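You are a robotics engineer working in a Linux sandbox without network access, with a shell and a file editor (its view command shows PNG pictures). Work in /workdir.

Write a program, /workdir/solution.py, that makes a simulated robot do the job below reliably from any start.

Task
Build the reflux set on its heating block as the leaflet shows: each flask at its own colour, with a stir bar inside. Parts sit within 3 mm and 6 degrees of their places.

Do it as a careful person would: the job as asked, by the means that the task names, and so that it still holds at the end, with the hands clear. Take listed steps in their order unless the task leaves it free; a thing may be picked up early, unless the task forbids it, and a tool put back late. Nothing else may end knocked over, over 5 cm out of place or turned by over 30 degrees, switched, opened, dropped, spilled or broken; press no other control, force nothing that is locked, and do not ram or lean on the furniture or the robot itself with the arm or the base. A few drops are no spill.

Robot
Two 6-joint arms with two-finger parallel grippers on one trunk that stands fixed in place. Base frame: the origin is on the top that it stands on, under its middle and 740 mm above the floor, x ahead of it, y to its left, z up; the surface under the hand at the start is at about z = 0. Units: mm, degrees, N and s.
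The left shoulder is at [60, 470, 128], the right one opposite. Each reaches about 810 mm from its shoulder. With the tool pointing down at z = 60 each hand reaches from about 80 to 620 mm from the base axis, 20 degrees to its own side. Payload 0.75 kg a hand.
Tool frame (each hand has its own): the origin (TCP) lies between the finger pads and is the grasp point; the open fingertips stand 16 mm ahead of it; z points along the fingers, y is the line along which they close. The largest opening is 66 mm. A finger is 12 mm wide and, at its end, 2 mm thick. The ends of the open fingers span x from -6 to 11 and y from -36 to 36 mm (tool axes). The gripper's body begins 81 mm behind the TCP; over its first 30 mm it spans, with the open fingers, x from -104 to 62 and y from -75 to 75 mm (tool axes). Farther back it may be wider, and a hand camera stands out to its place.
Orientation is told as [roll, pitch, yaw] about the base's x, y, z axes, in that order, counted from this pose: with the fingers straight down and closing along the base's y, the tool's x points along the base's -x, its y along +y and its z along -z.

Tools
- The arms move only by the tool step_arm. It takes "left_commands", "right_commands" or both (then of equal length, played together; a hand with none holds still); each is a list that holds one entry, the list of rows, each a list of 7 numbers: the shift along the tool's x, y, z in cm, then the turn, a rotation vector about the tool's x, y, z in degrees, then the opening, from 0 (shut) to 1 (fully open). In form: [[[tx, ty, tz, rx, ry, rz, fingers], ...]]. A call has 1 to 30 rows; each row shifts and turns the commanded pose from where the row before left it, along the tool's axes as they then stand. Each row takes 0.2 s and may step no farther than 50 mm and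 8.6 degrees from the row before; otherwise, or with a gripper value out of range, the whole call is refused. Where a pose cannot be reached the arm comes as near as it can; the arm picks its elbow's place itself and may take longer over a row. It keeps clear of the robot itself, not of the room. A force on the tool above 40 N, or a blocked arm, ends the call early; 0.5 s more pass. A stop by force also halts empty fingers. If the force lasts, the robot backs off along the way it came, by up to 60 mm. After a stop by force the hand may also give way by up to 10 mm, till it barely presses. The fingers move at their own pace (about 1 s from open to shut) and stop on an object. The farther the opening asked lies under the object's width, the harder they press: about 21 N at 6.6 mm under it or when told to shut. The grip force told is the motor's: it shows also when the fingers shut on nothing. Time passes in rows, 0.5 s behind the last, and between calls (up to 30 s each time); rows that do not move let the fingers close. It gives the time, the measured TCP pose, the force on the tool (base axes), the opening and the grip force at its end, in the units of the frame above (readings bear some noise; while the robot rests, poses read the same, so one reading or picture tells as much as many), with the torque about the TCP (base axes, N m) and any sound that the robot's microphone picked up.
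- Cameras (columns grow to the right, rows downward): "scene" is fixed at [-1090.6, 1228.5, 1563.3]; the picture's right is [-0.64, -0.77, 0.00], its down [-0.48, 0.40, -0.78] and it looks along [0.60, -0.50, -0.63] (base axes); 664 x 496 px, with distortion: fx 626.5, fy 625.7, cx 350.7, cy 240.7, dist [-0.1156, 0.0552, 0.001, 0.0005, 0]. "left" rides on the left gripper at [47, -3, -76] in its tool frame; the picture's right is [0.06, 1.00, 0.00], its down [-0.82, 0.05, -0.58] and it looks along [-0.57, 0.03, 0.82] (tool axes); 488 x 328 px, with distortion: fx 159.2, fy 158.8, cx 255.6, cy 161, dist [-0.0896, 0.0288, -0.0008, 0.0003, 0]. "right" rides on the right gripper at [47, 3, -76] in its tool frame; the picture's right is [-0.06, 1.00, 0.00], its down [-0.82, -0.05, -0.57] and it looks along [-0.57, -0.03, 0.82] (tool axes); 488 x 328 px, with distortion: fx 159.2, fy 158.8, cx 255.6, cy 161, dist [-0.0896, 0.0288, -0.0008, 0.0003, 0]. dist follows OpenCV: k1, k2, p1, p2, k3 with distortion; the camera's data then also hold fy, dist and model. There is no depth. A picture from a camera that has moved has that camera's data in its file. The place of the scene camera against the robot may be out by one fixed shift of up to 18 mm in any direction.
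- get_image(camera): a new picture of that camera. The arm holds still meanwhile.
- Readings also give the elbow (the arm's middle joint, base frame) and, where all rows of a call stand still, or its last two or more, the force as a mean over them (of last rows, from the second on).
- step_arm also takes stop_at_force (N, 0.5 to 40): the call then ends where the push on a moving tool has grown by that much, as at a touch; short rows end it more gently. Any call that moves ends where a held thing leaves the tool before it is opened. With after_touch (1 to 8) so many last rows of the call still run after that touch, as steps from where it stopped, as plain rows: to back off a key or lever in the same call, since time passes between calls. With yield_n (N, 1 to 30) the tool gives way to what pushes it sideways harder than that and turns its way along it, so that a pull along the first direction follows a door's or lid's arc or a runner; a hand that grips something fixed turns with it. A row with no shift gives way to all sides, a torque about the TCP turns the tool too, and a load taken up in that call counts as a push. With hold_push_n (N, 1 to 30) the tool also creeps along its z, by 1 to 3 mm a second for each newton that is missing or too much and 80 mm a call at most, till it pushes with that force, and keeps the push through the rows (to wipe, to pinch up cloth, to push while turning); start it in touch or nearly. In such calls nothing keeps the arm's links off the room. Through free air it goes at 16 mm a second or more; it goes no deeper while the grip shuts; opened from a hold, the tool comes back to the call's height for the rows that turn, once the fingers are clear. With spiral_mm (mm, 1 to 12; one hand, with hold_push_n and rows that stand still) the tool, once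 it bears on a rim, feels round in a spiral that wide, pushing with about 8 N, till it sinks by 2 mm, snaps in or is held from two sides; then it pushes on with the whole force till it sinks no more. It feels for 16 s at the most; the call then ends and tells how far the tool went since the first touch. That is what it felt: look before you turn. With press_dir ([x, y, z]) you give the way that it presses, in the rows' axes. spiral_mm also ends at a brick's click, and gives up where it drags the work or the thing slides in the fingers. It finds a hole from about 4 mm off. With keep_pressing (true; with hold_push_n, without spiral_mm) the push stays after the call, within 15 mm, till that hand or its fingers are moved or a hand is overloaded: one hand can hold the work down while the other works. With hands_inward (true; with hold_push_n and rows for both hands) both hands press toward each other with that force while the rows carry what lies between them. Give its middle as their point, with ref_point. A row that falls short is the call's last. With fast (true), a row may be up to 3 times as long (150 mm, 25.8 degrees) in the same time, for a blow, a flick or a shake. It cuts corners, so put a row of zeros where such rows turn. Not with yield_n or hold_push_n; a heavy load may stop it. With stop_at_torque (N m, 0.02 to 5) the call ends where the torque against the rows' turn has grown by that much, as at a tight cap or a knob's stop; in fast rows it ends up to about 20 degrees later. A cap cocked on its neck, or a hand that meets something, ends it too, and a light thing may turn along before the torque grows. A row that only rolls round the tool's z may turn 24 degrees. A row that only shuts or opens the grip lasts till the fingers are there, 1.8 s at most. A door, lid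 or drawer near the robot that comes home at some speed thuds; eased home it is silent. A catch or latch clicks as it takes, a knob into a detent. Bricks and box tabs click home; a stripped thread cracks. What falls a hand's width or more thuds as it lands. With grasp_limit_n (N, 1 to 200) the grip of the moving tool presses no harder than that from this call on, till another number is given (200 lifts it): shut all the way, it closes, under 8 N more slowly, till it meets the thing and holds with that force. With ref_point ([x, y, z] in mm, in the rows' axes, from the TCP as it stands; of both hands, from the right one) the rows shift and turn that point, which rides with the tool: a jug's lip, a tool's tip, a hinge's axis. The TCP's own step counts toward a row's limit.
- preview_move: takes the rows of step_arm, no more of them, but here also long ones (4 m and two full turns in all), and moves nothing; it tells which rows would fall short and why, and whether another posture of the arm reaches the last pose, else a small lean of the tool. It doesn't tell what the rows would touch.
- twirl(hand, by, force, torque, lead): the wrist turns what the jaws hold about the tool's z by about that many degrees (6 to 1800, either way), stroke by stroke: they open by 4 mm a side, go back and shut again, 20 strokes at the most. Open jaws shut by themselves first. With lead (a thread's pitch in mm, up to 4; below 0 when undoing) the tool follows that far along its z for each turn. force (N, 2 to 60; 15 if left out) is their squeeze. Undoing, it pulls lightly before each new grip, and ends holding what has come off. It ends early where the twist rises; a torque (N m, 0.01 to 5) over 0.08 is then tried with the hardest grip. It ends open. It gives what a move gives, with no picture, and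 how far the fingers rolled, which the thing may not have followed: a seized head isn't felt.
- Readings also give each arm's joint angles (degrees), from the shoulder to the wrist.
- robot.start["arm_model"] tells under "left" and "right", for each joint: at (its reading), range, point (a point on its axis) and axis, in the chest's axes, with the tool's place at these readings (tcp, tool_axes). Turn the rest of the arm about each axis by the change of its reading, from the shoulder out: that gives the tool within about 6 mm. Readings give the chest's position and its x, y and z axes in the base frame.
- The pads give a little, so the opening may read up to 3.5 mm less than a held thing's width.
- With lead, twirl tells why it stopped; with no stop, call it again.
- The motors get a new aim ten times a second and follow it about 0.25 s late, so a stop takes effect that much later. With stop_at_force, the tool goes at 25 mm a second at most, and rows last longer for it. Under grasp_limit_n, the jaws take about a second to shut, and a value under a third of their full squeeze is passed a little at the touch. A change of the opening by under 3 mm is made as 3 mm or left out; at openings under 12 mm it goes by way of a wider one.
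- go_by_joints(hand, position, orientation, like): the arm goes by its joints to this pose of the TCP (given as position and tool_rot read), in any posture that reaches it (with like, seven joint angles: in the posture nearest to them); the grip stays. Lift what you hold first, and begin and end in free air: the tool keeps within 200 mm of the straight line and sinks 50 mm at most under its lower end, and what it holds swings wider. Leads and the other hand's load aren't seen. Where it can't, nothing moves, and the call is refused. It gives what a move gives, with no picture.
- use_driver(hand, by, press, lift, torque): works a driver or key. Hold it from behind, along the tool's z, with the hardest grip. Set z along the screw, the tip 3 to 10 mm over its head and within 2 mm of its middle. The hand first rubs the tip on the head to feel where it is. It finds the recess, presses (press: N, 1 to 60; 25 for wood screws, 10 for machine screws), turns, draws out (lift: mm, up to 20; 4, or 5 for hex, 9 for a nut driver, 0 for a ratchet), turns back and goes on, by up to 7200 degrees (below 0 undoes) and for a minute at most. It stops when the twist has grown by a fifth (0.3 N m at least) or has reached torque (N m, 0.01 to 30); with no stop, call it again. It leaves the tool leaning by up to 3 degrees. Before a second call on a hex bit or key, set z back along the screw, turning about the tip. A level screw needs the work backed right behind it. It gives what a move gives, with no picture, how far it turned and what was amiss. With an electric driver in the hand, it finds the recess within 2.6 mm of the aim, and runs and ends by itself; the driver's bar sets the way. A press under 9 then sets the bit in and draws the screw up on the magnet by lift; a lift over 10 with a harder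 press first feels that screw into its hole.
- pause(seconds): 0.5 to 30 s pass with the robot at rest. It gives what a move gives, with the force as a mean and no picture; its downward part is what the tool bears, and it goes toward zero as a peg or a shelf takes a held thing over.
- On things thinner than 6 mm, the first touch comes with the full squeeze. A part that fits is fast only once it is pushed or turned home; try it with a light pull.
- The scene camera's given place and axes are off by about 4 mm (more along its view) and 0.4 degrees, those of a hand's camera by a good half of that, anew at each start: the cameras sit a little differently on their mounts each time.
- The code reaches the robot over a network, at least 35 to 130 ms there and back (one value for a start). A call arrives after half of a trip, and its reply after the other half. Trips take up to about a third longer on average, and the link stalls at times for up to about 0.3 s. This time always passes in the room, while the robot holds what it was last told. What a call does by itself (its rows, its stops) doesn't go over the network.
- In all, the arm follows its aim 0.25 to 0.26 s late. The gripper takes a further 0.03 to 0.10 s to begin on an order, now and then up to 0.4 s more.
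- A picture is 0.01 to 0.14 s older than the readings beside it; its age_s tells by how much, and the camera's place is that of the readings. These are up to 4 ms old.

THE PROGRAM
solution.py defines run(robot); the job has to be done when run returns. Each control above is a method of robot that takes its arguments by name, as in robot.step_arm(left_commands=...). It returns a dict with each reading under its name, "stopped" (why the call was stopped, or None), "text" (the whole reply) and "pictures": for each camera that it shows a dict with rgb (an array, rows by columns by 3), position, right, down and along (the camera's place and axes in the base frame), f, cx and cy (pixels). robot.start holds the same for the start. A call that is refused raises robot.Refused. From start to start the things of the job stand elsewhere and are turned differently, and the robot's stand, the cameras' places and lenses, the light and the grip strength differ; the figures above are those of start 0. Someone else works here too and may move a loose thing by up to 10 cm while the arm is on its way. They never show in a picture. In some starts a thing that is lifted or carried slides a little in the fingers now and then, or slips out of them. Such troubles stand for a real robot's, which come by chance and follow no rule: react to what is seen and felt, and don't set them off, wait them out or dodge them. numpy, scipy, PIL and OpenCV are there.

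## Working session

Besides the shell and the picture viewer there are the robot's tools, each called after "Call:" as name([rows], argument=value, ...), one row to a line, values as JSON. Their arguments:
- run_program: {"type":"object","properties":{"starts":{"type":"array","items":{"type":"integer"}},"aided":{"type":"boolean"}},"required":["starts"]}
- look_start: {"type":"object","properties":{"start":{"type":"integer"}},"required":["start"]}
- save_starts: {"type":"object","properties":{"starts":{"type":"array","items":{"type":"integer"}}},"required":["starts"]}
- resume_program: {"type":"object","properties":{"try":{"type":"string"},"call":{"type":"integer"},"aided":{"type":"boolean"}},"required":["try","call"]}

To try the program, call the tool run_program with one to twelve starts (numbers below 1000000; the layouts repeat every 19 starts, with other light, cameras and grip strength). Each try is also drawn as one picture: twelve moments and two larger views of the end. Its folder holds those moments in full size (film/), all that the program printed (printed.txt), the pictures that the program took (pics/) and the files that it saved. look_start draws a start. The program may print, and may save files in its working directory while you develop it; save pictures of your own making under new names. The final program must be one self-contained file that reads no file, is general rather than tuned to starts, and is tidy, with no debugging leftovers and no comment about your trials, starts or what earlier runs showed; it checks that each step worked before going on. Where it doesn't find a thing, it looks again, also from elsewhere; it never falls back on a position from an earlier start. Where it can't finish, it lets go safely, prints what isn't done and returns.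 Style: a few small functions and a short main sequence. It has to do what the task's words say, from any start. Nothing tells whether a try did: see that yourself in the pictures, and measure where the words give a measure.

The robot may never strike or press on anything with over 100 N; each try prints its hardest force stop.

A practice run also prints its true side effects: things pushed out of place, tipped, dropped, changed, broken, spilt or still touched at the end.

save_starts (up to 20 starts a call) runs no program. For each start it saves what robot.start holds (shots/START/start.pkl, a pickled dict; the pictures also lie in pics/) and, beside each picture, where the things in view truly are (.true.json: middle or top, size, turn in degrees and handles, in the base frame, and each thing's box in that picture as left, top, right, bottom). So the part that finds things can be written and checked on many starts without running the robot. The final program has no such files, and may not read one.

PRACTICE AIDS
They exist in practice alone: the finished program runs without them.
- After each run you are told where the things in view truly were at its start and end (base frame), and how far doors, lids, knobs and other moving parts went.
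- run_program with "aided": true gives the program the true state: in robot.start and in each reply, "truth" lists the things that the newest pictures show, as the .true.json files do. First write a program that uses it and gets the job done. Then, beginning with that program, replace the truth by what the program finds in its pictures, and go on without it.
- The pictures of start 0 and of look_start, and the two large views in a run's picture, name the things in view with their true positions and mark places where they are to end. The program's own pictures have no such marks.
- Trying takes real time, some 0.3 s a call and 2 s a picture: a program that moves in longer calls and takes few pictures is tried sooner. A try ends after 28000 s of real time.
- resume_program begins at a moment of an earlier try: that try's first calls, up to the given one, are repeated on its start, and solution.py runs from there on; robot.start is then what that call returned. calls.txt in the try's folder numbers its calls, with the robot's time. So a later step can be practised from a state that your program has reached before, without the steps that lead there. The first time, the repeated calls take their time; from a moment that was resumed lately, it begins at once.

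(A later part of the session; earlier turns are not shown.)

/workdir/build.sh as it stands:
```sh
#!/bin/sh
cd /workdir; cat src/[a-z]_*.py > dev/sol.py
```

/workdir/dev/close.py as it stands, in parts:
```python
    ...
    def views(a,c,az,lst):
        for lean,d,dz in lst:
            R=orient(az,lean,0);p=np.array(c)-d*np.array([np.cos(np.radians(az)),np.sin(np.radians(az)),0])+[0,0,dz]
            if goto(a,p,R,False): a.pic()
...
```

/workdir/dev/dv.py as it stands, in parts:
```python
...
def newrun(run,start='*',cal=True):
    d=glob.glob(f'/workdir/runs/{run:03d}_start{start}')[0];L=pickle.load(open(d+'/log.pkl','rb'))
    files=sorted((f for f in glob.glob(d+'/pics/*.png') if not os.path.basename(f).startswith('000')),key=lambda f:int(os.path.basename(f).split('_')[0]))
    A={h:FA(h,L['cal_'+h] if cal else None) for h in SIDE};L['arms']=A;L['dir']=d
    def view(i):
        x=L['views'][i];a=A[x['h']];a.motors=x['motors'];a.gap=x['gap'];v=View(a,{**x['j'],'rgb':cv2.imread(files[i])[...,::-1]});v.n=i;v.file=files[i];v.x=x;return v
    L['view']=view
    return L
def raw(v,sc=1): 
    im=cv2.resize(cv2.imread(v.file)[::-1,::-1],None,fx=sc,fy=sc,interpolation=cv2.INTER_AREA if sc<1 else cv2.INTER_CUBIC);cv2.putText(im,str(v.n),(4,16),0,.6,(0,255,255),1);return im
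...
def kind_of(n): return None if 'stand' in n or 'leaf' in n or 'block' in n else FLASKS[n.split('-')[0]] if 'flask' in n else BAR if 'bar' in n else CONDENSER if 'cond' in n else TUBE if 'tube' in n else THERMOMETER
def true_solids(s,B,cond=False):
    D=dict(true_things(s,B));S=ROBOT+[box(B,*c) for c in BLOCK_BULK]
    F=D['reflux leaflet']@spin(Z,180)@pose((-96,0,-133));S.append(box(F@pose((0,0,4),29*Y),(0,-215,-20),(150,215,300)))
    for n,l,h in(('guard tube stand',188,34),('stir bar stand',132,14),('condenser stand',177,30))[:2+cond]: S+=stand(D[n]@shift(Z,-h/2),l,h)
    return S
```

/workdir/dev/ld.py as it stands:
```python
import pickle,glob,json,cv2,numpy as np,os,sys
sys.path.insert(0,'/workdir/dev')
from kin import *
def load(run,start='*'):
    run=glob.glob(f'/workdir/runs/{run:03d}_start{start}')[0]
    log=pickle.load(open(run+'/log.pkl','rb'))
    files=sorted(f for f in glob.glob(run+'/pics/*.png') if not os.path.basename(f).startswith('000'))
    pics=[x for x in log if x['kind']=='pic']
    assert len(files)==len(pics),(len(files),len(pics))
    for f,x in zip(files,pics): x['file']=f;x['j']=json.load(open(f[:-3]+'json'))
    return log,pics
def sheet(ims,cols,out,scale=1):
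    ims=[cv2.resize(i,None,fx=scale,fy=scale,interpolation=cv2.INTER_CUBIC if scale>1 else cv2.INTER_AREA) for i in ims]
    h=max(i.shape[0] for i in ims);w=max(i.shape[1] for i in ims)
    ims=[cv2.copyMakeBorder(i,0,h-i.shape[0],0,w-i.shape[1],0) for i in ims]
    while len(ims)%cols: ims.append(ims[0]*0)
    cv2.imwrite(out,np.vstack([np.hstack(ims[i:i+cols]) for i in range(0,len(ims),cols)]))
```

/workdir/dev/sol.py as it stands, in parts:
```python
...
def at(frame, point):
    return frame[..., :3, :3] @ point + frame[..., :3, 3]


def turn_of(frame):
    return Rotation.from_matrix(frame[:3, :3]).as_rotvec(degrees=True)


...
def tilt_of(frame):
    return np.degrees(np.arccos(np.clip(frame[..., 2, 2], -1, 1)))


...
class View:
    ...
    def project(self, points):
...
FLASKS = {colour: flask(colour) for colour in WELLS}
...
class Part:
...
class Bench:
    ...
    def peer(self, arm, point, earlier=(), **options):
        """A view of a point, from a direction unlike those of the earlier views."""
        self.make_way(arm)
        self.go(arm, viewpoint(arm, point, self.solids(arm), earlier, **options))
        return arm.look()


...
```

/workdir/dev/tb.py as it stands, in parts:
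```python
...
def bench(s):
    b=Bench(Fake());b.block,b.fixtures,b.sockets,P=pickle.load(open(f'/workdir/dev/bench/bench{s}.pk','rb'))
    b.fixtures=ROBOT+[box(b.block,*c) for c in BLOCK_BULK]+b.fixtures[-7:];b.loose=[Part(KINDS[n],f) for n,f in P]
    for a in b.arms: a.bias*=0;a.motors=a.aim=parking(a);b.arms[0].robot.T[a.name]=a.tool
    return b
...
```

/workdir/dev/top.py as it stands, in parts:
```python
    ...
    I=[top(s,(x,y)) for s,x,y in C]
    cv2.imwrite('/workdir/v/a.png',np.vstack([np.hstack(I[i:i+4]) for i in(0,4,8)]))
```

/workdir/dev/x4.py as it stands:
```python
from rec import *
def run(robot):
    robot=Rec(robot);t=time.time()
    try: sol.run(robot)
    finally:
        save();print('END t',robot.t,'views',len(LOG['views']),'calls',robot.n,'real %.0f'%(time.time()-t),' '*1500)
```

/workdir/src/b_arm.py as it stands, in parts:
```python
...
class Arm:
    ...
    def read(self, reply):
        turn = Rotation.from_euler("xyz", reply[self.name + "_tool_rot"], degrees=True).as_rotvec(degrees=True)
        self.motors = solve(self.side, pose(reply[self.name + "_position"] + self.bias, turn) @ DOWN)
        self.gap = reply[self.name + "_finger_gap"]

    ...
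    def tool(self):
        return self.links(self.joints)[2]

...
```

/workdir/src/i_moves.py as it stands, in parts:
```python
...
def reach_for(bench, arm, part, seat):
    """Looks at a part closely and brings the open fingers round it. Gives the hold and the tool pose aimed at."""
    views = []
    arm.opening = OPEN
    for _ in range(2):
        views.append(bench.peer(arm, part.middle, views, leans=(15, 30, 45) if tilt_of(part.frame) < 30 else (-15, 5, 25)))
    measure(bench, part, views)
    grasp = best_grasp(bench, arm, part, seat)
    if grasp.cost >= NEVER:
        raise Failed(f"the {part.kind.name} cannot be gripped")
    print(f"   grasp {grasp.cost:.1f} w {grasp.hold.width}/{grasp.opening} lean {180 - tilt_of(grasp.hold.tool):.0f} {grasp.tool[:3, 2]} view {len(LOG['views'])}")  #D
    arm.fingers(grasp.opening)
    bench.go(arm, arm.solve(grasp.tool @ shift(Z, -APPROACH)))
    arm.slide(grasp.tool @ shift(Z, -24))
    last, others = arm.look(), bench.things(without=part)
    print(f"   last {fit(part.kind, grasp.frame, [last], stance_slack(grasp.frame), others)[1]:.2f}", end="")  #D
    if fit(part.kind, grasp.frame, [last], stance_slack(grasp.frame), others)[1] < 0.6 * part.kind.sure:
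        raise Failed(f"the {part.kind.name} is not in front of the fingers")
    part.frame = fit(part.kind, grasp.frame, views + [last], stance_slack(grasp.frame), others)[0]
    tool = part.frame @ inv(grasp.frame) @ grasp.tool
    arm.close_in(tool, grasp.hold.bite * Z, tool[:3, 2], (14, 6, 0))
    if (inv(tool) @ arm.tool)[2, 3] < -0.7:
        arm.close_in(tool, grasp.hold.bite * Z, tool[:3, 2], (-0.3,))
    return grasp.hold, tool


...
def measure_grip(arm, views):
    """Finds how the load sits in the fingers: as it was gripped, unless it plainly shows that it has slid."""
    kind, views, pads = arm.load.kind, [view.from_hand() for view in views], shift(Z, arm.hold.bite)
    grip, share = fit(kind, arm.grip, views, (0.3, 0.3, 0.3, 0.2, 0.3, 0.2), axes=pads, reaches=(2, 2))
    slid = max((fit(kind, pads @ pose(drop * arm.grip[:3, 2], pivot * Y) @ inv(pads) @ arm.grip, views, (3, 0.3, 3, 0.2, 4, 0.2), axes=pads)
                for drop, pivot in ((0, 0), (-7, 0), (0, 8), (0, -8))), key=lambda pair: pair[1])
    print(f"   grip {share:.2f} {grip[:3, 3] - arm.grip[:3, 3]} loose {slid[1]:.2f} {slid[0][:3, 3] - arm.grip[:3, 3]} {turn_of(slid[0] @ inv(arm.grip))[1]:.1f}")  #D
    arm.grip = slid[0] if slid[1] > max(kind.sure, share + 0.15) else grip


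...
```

View /workdir/runs/015_start3/film.png

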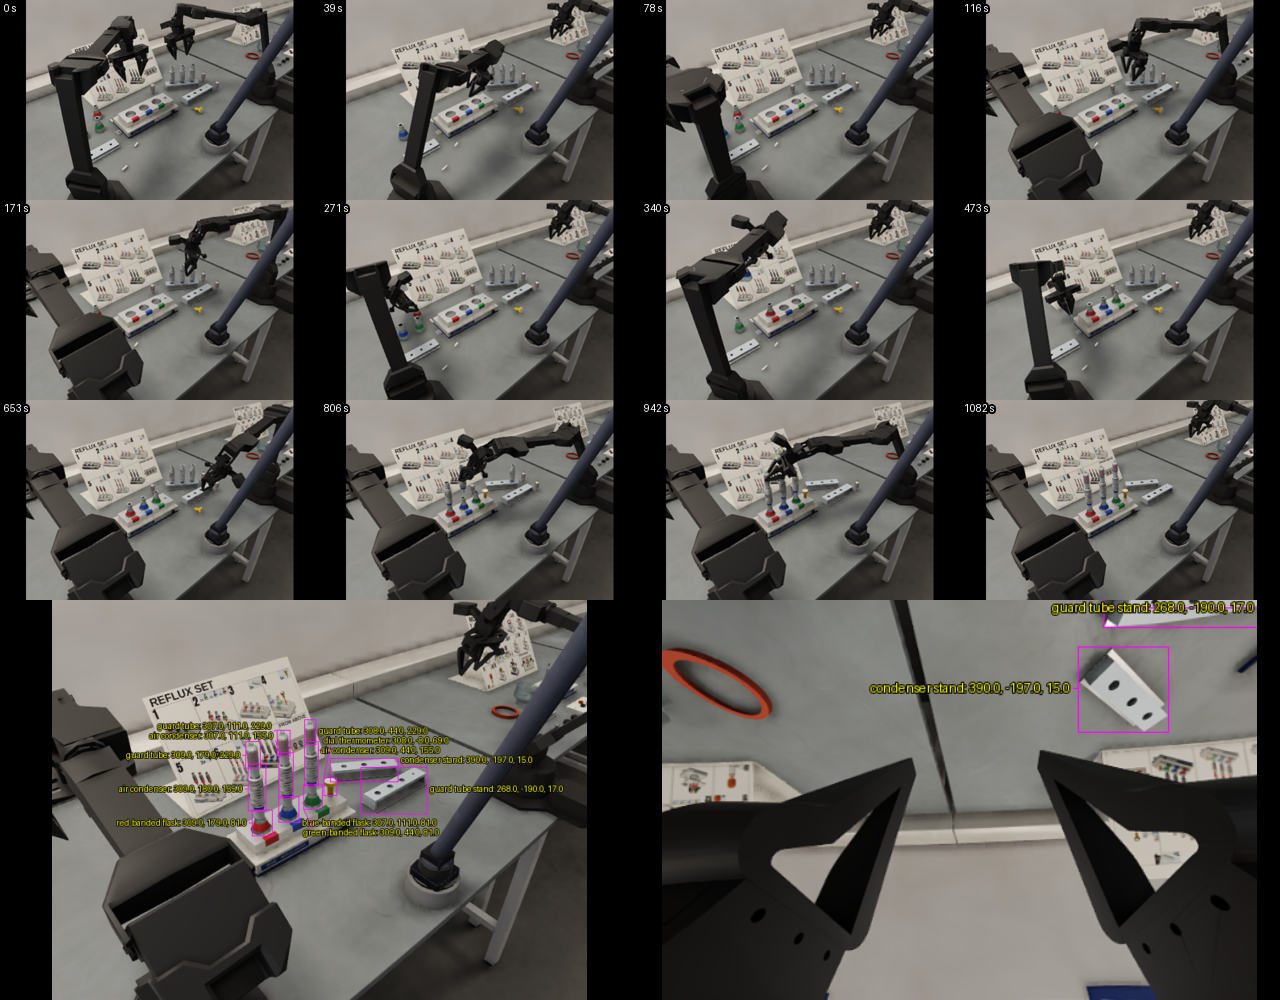

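```bash
cd /workdir; rm -f v/*.png; cat > dev/t2.py <<'E'
from dv import *
L=newrun(15);I=[]
for i in(103,112,121):
    v=L['view'](i);im=cv2.imread(v.file);c=v.project(v.camera[:3,3]-100*Z).astype(int)
    I.append(cv2.resize(im[c[1]-35:c[1]+35,c[0]-35:c[0]+35],None,fx=6,fy=6,interpolation=cv2.INTER_CUBIC));print(v.camera[:3,3],[(t['centre'],t['tilt']) for t in v.x['truth'] if 'stir bar' in t['name'] and 'stand' not in t['name']])
I+=[raw(L['view'](i),.86) for i in(102,111,120)]
sheet(I,3,'/workdir/v/a.png')
V=L['views']
for i,x in enumerate(V):
    if x['load'] and i+2<len(V) and V[i+1]['load'] and not V[i+2]['load']:
        v=L['view'](i);F=v.tool@V[i+1]['grip'];k=kind_of(x['load'].replace(' ','-'));m=Part(k,F).middle
        t=min(x['truth'],key=lambda t:norm(t['centre']-m)+99*(kind_of(t['name']) is not k));print(i,x['load'],'est tilt %.1f'%tilt_of(F),'true',t['tilt'],t['centre'],m)
E
cd dev; python3 t2.py
```

```text
[313.7  176.05 240.32] [([137.0, 324.0, 4.0], 90), ([309.0, 185.0, 54.0], 90), ([202.0, 231.0, 4.0], 90)]
[309.59 110.22 241.22] [([137.0, 324.0, 4.0], 90), ([309.0, 185.0, 54.0], 90), ([312.0, 112.0, 54.0], 90)]
[312.91  38.68 240.31] [([309.0, 44.0, 63.0], 0), ([309.0, 185.0, 54.0], 90), ([312.0, 112.0, 54.0], 90)]
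68 red flask est tilt 0.4 true 1 [308.0, 180.0, 122.0] [310.38 174.67 120.38]
78 blue flask est tilt 0.2 true 1 [307.0, 111.0, 123.0] [309.76 106.07 120.62]
90 green flask est tilt 5.1 true 4 [307.0, 45.0, 118.0] [306.65  39.9  117.34]
100 stir bar est tilt 0.7 true 179 [309.0, 179.0, 152.0] [311.65 174.44 150.5 ]
109 stir bar est tilt 0.7 true 179 [307.0, 110.0, 152.0] [308.22 104.95 151.58]
118 stir bar est tilt 0.7 true 1 [308.0, 42.0, 155.0] [309.13  37.18 153.4 ]
127 thermometer est tilt 0.1 true 2 [308.0, -9.0, 120.0] [307.97 -13.65 118.12]
137 condenser est tilt 0.4 true 0 [306.0, 178.0, 199.0] [309.01 173.52 197.6 ]
147 condenser est tilt 0.6 true 1 [306.0, 110.0, 202.0] [308.8  105.65 199.9 ]
157 condenser est tilt 0.3 true 1 [308.0, 44.0, 201.0] [308.96  38.67 200.05]
167 guard tube est tilt 3.9 true 1 [308.0, 179.0, 269.0] [311.45 175.86 268.72]
176 guard tube est tilt 0.2 true 1 [308.0, 110.0, 273.0] [308.88 105.29 272.54]
186 guard tube est tilt 0.3 true 2 [310.0, 44.0, 270.0] [311.57  40.29 267.9 ]
```

View /workdir/v/a.png

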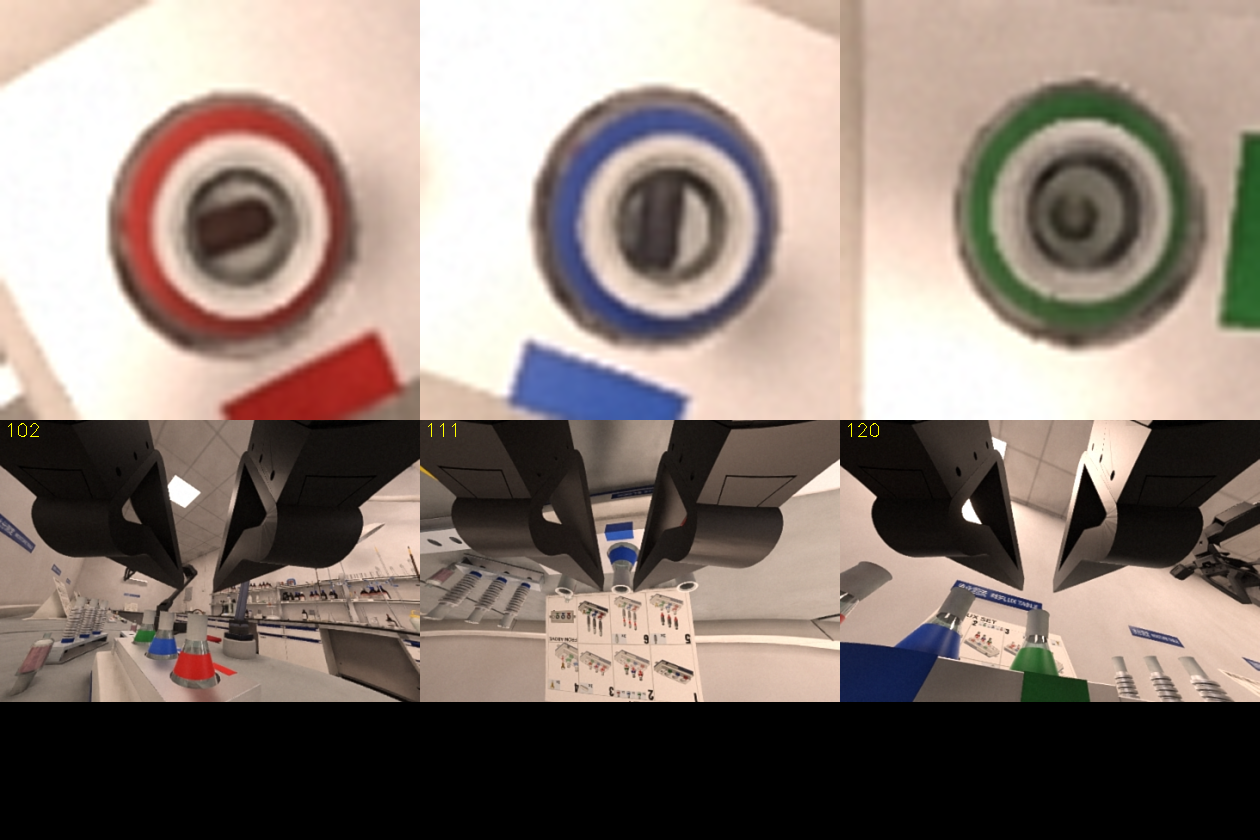

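```bash
cd /workdir; python3 - <<'E'
p='/workdir/src/i_moves.py';s=open(p).read()
s=s.replace("(0.3, 0.3, 0.3, 0.2, 0.3, 0.2), axes=pads, reaches=(2, 2))","(0.15, 0.3, 0.15, 0.2, 3, 0.2), axes=pads)")
s=s.replace('{grip[:3, 3] - arm.grip[:3, 3]} loose','{grip[:3, 3] - arm.grip[:3, 3]} {turn_of(grip @ inv(arm.grip))[1]:.1f} loose')
s=s.replace("share + 0.15)","share + 0.25)")
s=s.replace('''    for _ in range(2):
        views.append(bench.peer(arm, at(part.frame''','''    if kind in FLASKS.values(): bench.peer(arm, at(part.frame, 68 * Z), leans=(-11.3,), ranges=(0, 15, 30, 50))  #D
    for _ in range(2):
        views.append(bench.peer(arm, at(part.frame''')
open(p,'w').write(s)
E
./build.sh
```

```text
(no output)
```

Call:
run_program(starts=[209,210,211,213], aided=true)

```text
start 209: the program ran to its end; ended at 1179 s after 738 calls; force stops 0; side effects: none; picture: runs/016_start209/film.png
truly, at the start (base frame, mm): red-banded flask middle [363.0, 362.0, 34.0], turned 108.0 degrees; short stir bar middle [231.0, 376.0, 4.0], turned -156.0 degrees; air condenser middle [388.0, -200.0, 70.0], turned -96.0 degrees; guard tube middle [266.0, -178.0, 34.0], turned -111.0 degrees; blue-banded flask middle [285.0, 516.0, 34.0], turned 126.0 degrees; short stir bar middle [312.0, 271.0, 4.0], turned -27.0 degrees; air condenser middle [382.0, -255.0, 70.0], turned -96.0 degrees; guard tube middle [400.0, 67.0, 34.0], turned 143.0 degrees; green-banded flask middle [381.0, 147.0, 34.0], turned -126.0 degrees; short stir bar middle [74.0, 218.0, 4.0], turned -118.0 degrees; air condenser middle [376.0, -309.0, 70.0], turned -96.0 degrees; guard tube middle [281.0, -356.0, 34.0], turned 161.0 degrees; dial thermometer middle [367.0, -86.0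, 9.0], turned -94.0 degrees; condenser stand middle [382.0, -255.0, 15.0], turned -96.0 degrees; guard tube stand middle [218.0, -240.0, 17.0], turned -90.0 degrees; stir bar stand middle [123.0, 216.0, 7.0], turned -116.0 degrees
truly, at the end (base frame, mm): red-banded flask middle [257.0, 130.0, 81.0], turned 102.0 degrees; short stir bar middle [257.0, -6.0, 63.0], turned 27.0 degrees; air condenser middle [257.0, 130.0, 155.0], turned 11.0 degrees; guard tube middle [259.0, -6.0, 229.0], turned -159.0 degrees; blue-banded flask middle [258.0, 63.0, 81.0], turned -22.0 degrees; air condenser middle [258.0, 63.0, 155.0], turned -4.0 degrees; guard tube middle [257.0, 130.0, 229.0], turned 147.0 degrees; green-banded flask middle [259.0, -6.0, 81.0], turned -123.0 degrees; short stir bar middle [260.0, 64.0, 54.0], turned 88.0 degrees; air condenser middle [259.0, -6.0, 155.0], turned -100.0 degrees; guard tube middle [258.0, 64.0, 229.0], turned -59.0 degrees; dial thermometer middle [258.0, -58.0, 69.0], turned -124.0 degrees; guard tube stand middle [218.0, -240.0, 17.0], turned -90.0 degrees; condenser stand middle [382.0, -255.0, 15.0], turned -97.0 degrees; stir bar stand middle [123.0, 216.0, 7.0], turned -116.0 degrees
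1 -0.97]
   grasp 0.8 w 22/48 lean 55 [-0.14 -0.81 -0.57] view 175
   last 0.73 err [ 0.21 -0.04  0.44] [ 0.13 -0.67  0.27] gap 20.4
   place 0.4 [ 0.62  0.52 -0.58] [ 81.  14.  77. -43.  51.  57.] sides [[7], [1]] 4 view 176
   grip 0.48 [ 0.44  0.15 -0.64] 1.1 loose 0.65 [ 0.84  0.14 -0.56] 5.1
   host 0.65 moved [-0.01  0.43  0.09] left [0.41 0.89 0.31 0.  ]
   inspect 0.64 foot [0.16 1.73 0.17] tilt 1.8
1106 guard tube right [ 263.24 -178.53   34.42] view 183 call 689
   measure 0.69 moved [-0.28 -0.24 -0.32]
   grasp 0.7 w 22/48 lean 45 [-0.7   0.15 -0.7 ] view 185
   last 0.72 err [ 0.45 -0.18  0.3 ] [-0.1  -0.76  0.21] gap 20.4
   place 0.3 [-0.35  0.6  -0.72] [ 52.  15.  70.  41.  79. -71.] sides [[15], [8]] 12 view 186
   grip 0.41 [-0.11  0.03  0.15] -0.2 loose 0.65 [-2.34 -0.2   2.92] -3.4
   host 0.68 moved [-0.07  0.01 -0.16] left [-0.32 -0.81 -0.31  0.  ]
   inspect 0.71 foot [ 0.3   1.16 -0.47] tilt 1.0
The reflux set is built.
END t 1178.7 views 193 calls 738 real 547

start 210: the program ran to its end; ended at 1167 s after 773 calls; force stops 0; side effects: none; picture: runs/016_start210/film.png
truly, at the start (base frame, mm): red-banded flask middle [291.0, 271.0, 34.0], turned -98.0 degrees; short stir bar middle [309.0, 381.0, 4.0], turned 142.0 degrees; air condenser middle [284.0, -150.0, 70.0], turned -86.0 degrees; guard tube middle [72.0, -187.0, 34.0], turned 175.0 degrees; blue-banded flask middle [251.0, 366.0, 34.0], turned 98.0 degrees; short stir bar middle [13.0, 222.0, 4.0], turned -33.0 degrees; air condenser middle [288.0, -204.0, 70.0], turned -86.0 degrees; guard tube middle [320.0, -355.0, 34.0], turned -111.0 degrees; green-banded flask middle [395.0, 138.0, 34.0], turned -158.0 degrees; short stir bar middle [225.0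, 216.0, 4.0], turned -98.0 degrees; air condenser middle [291.0, -259.0, 70.0], turned -86.0 degrees; guard tube middle [60.0, -257.0, 34.0], turned 18.0 degrees; dial thermometer middle [387.0, -105.0, 8.0], turned -156.0 degrees; condenser stand middle [288.0, -204.0, 15.0], turned -86.0 degrees; guard tube stand middle [168.0, -240.0, 17.0], turned -90.0 degrees; reflux leaflet middle [557.0, 55.0, 133.0], turned -90.0 degrees
truly, at the end (base frame, mm): red-banded flask middle [208.0, 130.0, 81.0], turned -93.0 degrees; air condenser middle [208.0, 130.0, 155.0], turned 22.0 degrees; guard tube middle [209.0, 130.0, 229.0], turned -120.0 degrees; blue-banded flask middle [209.0, 63.0, 81.0], turned 85.0 degrees; short stir bar middle [208.0, 60.0, 54.0], turned -19.0 degrees; air condenser middle [209.0, 63.0, 155.0], turned 5.0 degrees; guard tube middle [209.0, 62.0, 229.0], turned -114.0 degrees; green-banded flask middle [209.0, -6.0, 81.0], turned 157.0 degrees; short stir bar middle [210.0, -9.0, 54.0], turned -116.0 degrees; air condenser middle [209.0, -7.0, 155.0], turned -93.0 degrees; guard tube middle [209.0, -7.0, 229.0], turned 60.0 degrees; dial thermometer middle [208.0, -58.0, 69.0], turned 159.0 degrees; stir bar stand middle [158.0, 300.0, 7.0], turned -90.0 degrees; guard tube stand middle [168.0, -240.0, 17.0], turned -90.0 degrees; condenser stand middle [288.0, -205.0, 15.0], turned -86.0 degrees
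0.05  0.43]
   grasp 0.4 w 22/48 lean 55 [-0.07  0.84 -0.54] view 186
   last 0.65 err [ 1.02 -1.16  0.23] [-0.12 -0.2   0.1 ] gap 20.4
   place 0.0 [-0.14  0.8  -0.58] [ 65.   9.  83.  41.  46. -53.] sides [[14], [7]] 10 view 187
   grip 0.32 [ 0.52 -0.27 -0.78] 1.3 loose 0.66 [ 3.74 -0.18  0.69] 3.2
   host 0.66 moved [-0.23  1.67  0.02] left [0.7  1.44 0.12 0.  ]
   inspect 0.62 foot [ 1.39  2.54 -0.26] tilt 2.7
1098 guard tube right [  63.98 -254.73   34.29] view 194 call 726
   measure 0.57 moved [ 0.33 -0.28 -0.5 ]
   grasp 0.7 w 22/48 lean 55 [ 0.8  -0.18 -0.57] view 196
   last 0.80 err [0.12 0.33 0.23] [-0.08  0.02 -0.21] gap 20.4
   place 0.4 [ 0.71  0.41 -0.57] [ 90.   4.  90. -53.  63.  76.] sides [[7], [35]] 3 view 197
   grip 0.58 [-0.44 -0.16  0.66] -1.1 loose 0.75 [ 0.08 -0.14 -1.12] 5.0
   host 0.53 moved [ 0.03 -0.1   0.1 ] left [ 3.39  1.96 -0.41  0.  ]
   inspect 0.67 foot [0.23 0.94 0.81] tilt 1.2
The reflux set is built.
END t 1167.4 views 204 calls 773 real 554

start 211: the program ran to its end; ended at 1157 s after 749 calls; force stops 0; side effects: none; picture: runs/016_start211/film.png
truly, at the start (base frame, mm): red-banded flask middle [362.0, 335.0, 34.0], turned -96.0 degrees; short stir bar middle [258.0, 390.0, 18.0], turned -90.0 degrees; air condenser middle [469.0, -59.0, 70.0], turned -111.0 degrees; guard tube middle [212.0, -252.0, 34.0], turned -54.0 degrees; blue-banded flask middle [438.0, 425.0, 34.0], turned -60.0 degrees; short stir bar middle [113.0, 282.0, 4.0], turned -174.0 degrees; air condenser middle [449.0, -110.0, 70.0], turned -111.0 degrees; guard tube middle [475.0, 91.0, 34.0], turned -42.0 degrees; green-banded flask middle [473.0, 175.0, 34.0], turned 73.0 degrees; short stir bar middle [155.0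, 121.0, 4.0], turned 110.0 degrees; air condenser middle [429.0, -161.0, 70.0], turned -111.0 degrees; guard tube middle [241.0, -144.0, 34.0], turned 93.0 degrees; dial thermometer middle [381.0, -88.0, 9.0], turned 1.0 degrees; stir bar stand middle [258.0, 350.0, 7.0], turned -90.0 degrees; guard tube stand middle [286.0, -241.0, 17.0], turned -84.0 degrees; condenser stand middle [449.0, -110.0, 15.0], turned -111.0 degrees
truly, at the end (base frame, mm): red-banded flask middle [309.0, 181.0, 81.0], turned -95.0 degrees; air condenser middle [309.0, 181.0, 155.0], turned 163.0 degrees; guard tube middle [309.0, 45.0, 229.0], turned -122.0 degrees; blue-banded flask middle [309.0, 113.0, 81.0], turned -136.0 degrees; air condenser middle [309.0, 45.0, 155.0], turned -83.0 degrees; guard tube middle [308.0, 181.0, 229.0], turned -50.0 degrees; green-banded flask middle [309.0, 45.0, 81.0], turned 52.0 degrees; air condenser middle [309.0, 112.0, 155.0], turned -120.0 degrees; guard tube middle [309.0, 112.0, 229.0], turned 24.0 degrees; dial thermometer middle [308.0, -8.0, 69.0], turned 73.0 degrees; stir bar stand middle [257.0, 351.0, 7.0], turned -90.0 degrees; guard tube stand middle [286.0, -241.0, 17.0], turned -84.0 degrees
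-0.72]
   grasp 0.9 w 22/48 lean 45 [-0.61  0.36 -0.71] view 183
   last 0.65 err [ 1.07 -1.04 -0.76] [ 0.08 -0.63  0.07] gap 20.4
   place 0.5 [ 0.12  0.69 -0.71] [ 63.  32.  43.  13.  62. -18.] sides [[10], [4]] 8 view 184
   grip 0.52 [-0.61 -0.46  0.57] -1.1 loose 0.65 [-0.35 -0.42 -0.51] 2.1
   host 0.66 moved [ 0.17  0.29 -0.21] left [-0.45  1.6   0.25  0.  ]
   inspect 0.72 foot [ 1.34  1.76 -0.03] tilt 2.4
1088 guard tube right [ 218.63 -247.67   35.25] view 191 call 703
   measure 0.67 moved [-0.27  0.12 -1.09]
   grasp 0.8 w 22/48 lean 45 [-0.66  0.27 -0.7 ] view 193
   last 0.72 err [-0.17 -0.39 -0.19] [-0.09 -0.67 -0.27] gap 20.6
   place 0.4 [ 0.    0.7  -0.72] [ 56.  19.  65.  26.  60. -39.] sides [[12], [5]] 9 view 194
   grip 0.52 [ 1.02 -0.33 -1.06] 2.1 loose 0.62 [ 1.04 -0.33 -0.19] 2.9
   host 0.61 moved [ 0.4   0.51 -0.26] left [0.92 2.7  1.1  0.  ]
   inspect 0.76 foot [ 1.37  1.65 -0.76] tilt 1.8
The reflux set is built.
END t 1157.1 views 201 calls 749 real 543

start 213: the program ran to its end; ended at 1381 s after 898 calls; force stops 0; side effects: none; picture: runs/016_start213/film.png
truly, at the start (base frame, mm): red-banded flask middle [438.0, 252.0, 34.0], turned -133.0 degrees; short stir bar middle [273.0, 441.0, 4.0], turned -135.0 degrees; air condenser middle [434.0, -134.0, 70.0], turned -88.0 degrees; guard tube middle [173.0, -282.0, 34.0], turned 162.0 degrees; blue-banded flask middle [375.0, 392.0, 34.0], turned 144.0 degrees; short stir bar middle [147.0, 347.0, 4.0], turned 174.0 degrees; air condenser middle [437.0, -189.0, 70.0], turned -88.0 degrees; guard tube middle [473.0, -13.0, 34.0], turned 149.0 degrees; green-banded flask middle [360.0, 318.0, 34.0], turned -64.0 degrees; short stir bar middle [295.0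, 278.0, 4.0], turned 101.0 degrees; air condenser middle [439.0, -244.0, 70.0], turned -88.0 degrees; guard tube middle [265.0, -65.0, 34.0], turned 43.0 degrees; dial thermometer middle [302.0, -378.0, 9.0], turned -164.0 degrees; guard tube stand middle [330.0, -229.0, 17.0], turned -85.0 degrees; condenser stand middle [437.0, -189.0, 15.0], turned -88.0 degrees; reflux leaflet middle [644.0, 148.0, 133.0], turned -96.0 degrees
truly, at the end (base frame, mm): red-banded flask middle [309.0, 179.0, 81.0], turned -166.0 degrees; air condenser middle [309.0, 179.0, 155.0], turned 30.0 degrees; guard tube middle [309.0, 43.0, 229.0], turned 91.0 degrees; blue-banded flask middle [308.0, 111.0, 81.0], turned 117.0 degrees; air condenser middle [308.0, 111.0, 155.0], turned -12.0 degrees; guard tube middle [309.0, 179.0, 229.0], turned 95.0 degrees; green-banded flask middle [309.0, 43.0, 81.0], turned -37.0 degrees; air condenser middle [309.0, 43.0, 155.0], turned -91.0 degrees; guard tube middle [308.0, 111.0, 229.0], turned 38.0 degrees; dial thermometer middle [308.0, -8.0, 69.0], turned -112.0 degrees; stir bar stand middle [258.0, 350.0, 7.0], turned -90.0 degrees; guard tube stand middle [330.0, -229.0, 17.0], turned -85.0 degrees; condenser stand middle [437.0, -189.0, 15.0], turned -88.0 degrees

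   grasp 0.7 w 22/48 lean 55 [-0.07  0.82 -0.57] view 237
   last 0.71 err [-0.65 -0.31 -0.17] [-0.18 -0.63 -0.15] gap 20.4
   place 0.5 [ 0.    0.81 -0.58] [ 61.  25.  60.  32.  49. -41.] sides [[11], [5]] 9 view 238
   grip 0.30 [ 0.35  0.09 -0.61] 1.0 loose 0.43 [-3.45 -0.06  3.87] -6.3
   host 0.67 moved [ 0.16  0.78 -0.47] left [-1.63  1.9   0.49  0.  ]
   inspect 0.71 foot [ 0.27  2.8  -0.62] tilt 1.8
1305 guard tube right [ 169.63 -279.58   35.92] view 245 call 848
   measure 0.56 moved [-0.57  0.42 -0.81]
   grasp 0.7 w 22/48 lean 55 [-0.82  0.14 -0.56] view 247
   last 0.77 err [ 0.64  0.05 -0.43] [-0.02  0.13 -0.06] gap 20.4
   place 0.4 [-0.14  0.81 -0.57] [ 53.  16.  74.  46.  56. -62.] sides [[13], [7]] 10 view 248
   grip 0.54 [-0.46 -0.05  0.77] -1.2 loose 0.58 [ 0.19 -0.07 -1.2 ] 4.5
   host 0.55 moved [ 0.55 -0.33  0.24] left [-1.91  2.17 -0.09  0.  ]
   inspect 0.66 foot [ 1.39  1.54 -0.11] tilt 2.3
The reflux set is built.
END t 1381.2 views 255 calls 898 real 631
```

```bash
cd /workdir; ls; cat build.sh; wc -l src/*.py; ls runs | tail -20
```

```text
__pycache__
build.sh
dev
geo.py
lay.py
par.sh
pics
runs
shots
solution.py
src
start0
v
#!/bin/sh
cd /workdir; cat src/[a-z]_*.py > dev/sol.py
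   99 src/a_core.py
  122 src/b_arm.py
  227 src/c_view.py
  157 src/d_parts.py
  140 src/e_plan.py
  115 src/f_find.py
   99 src/g_job.py
   61 src/h_hands.py
  187 src/i_moves.py
   67 src/j_main.py
 1274 total
010_start197
010_start198
010_start199
011_start200
011_start201
011_start202
011_start203
011_start204
011_start205
011_start206
011_start207
011_start208
012_start3
013_start3
014_start3
015_start3
016_start209
016_start210
016_start211
016_start213
```

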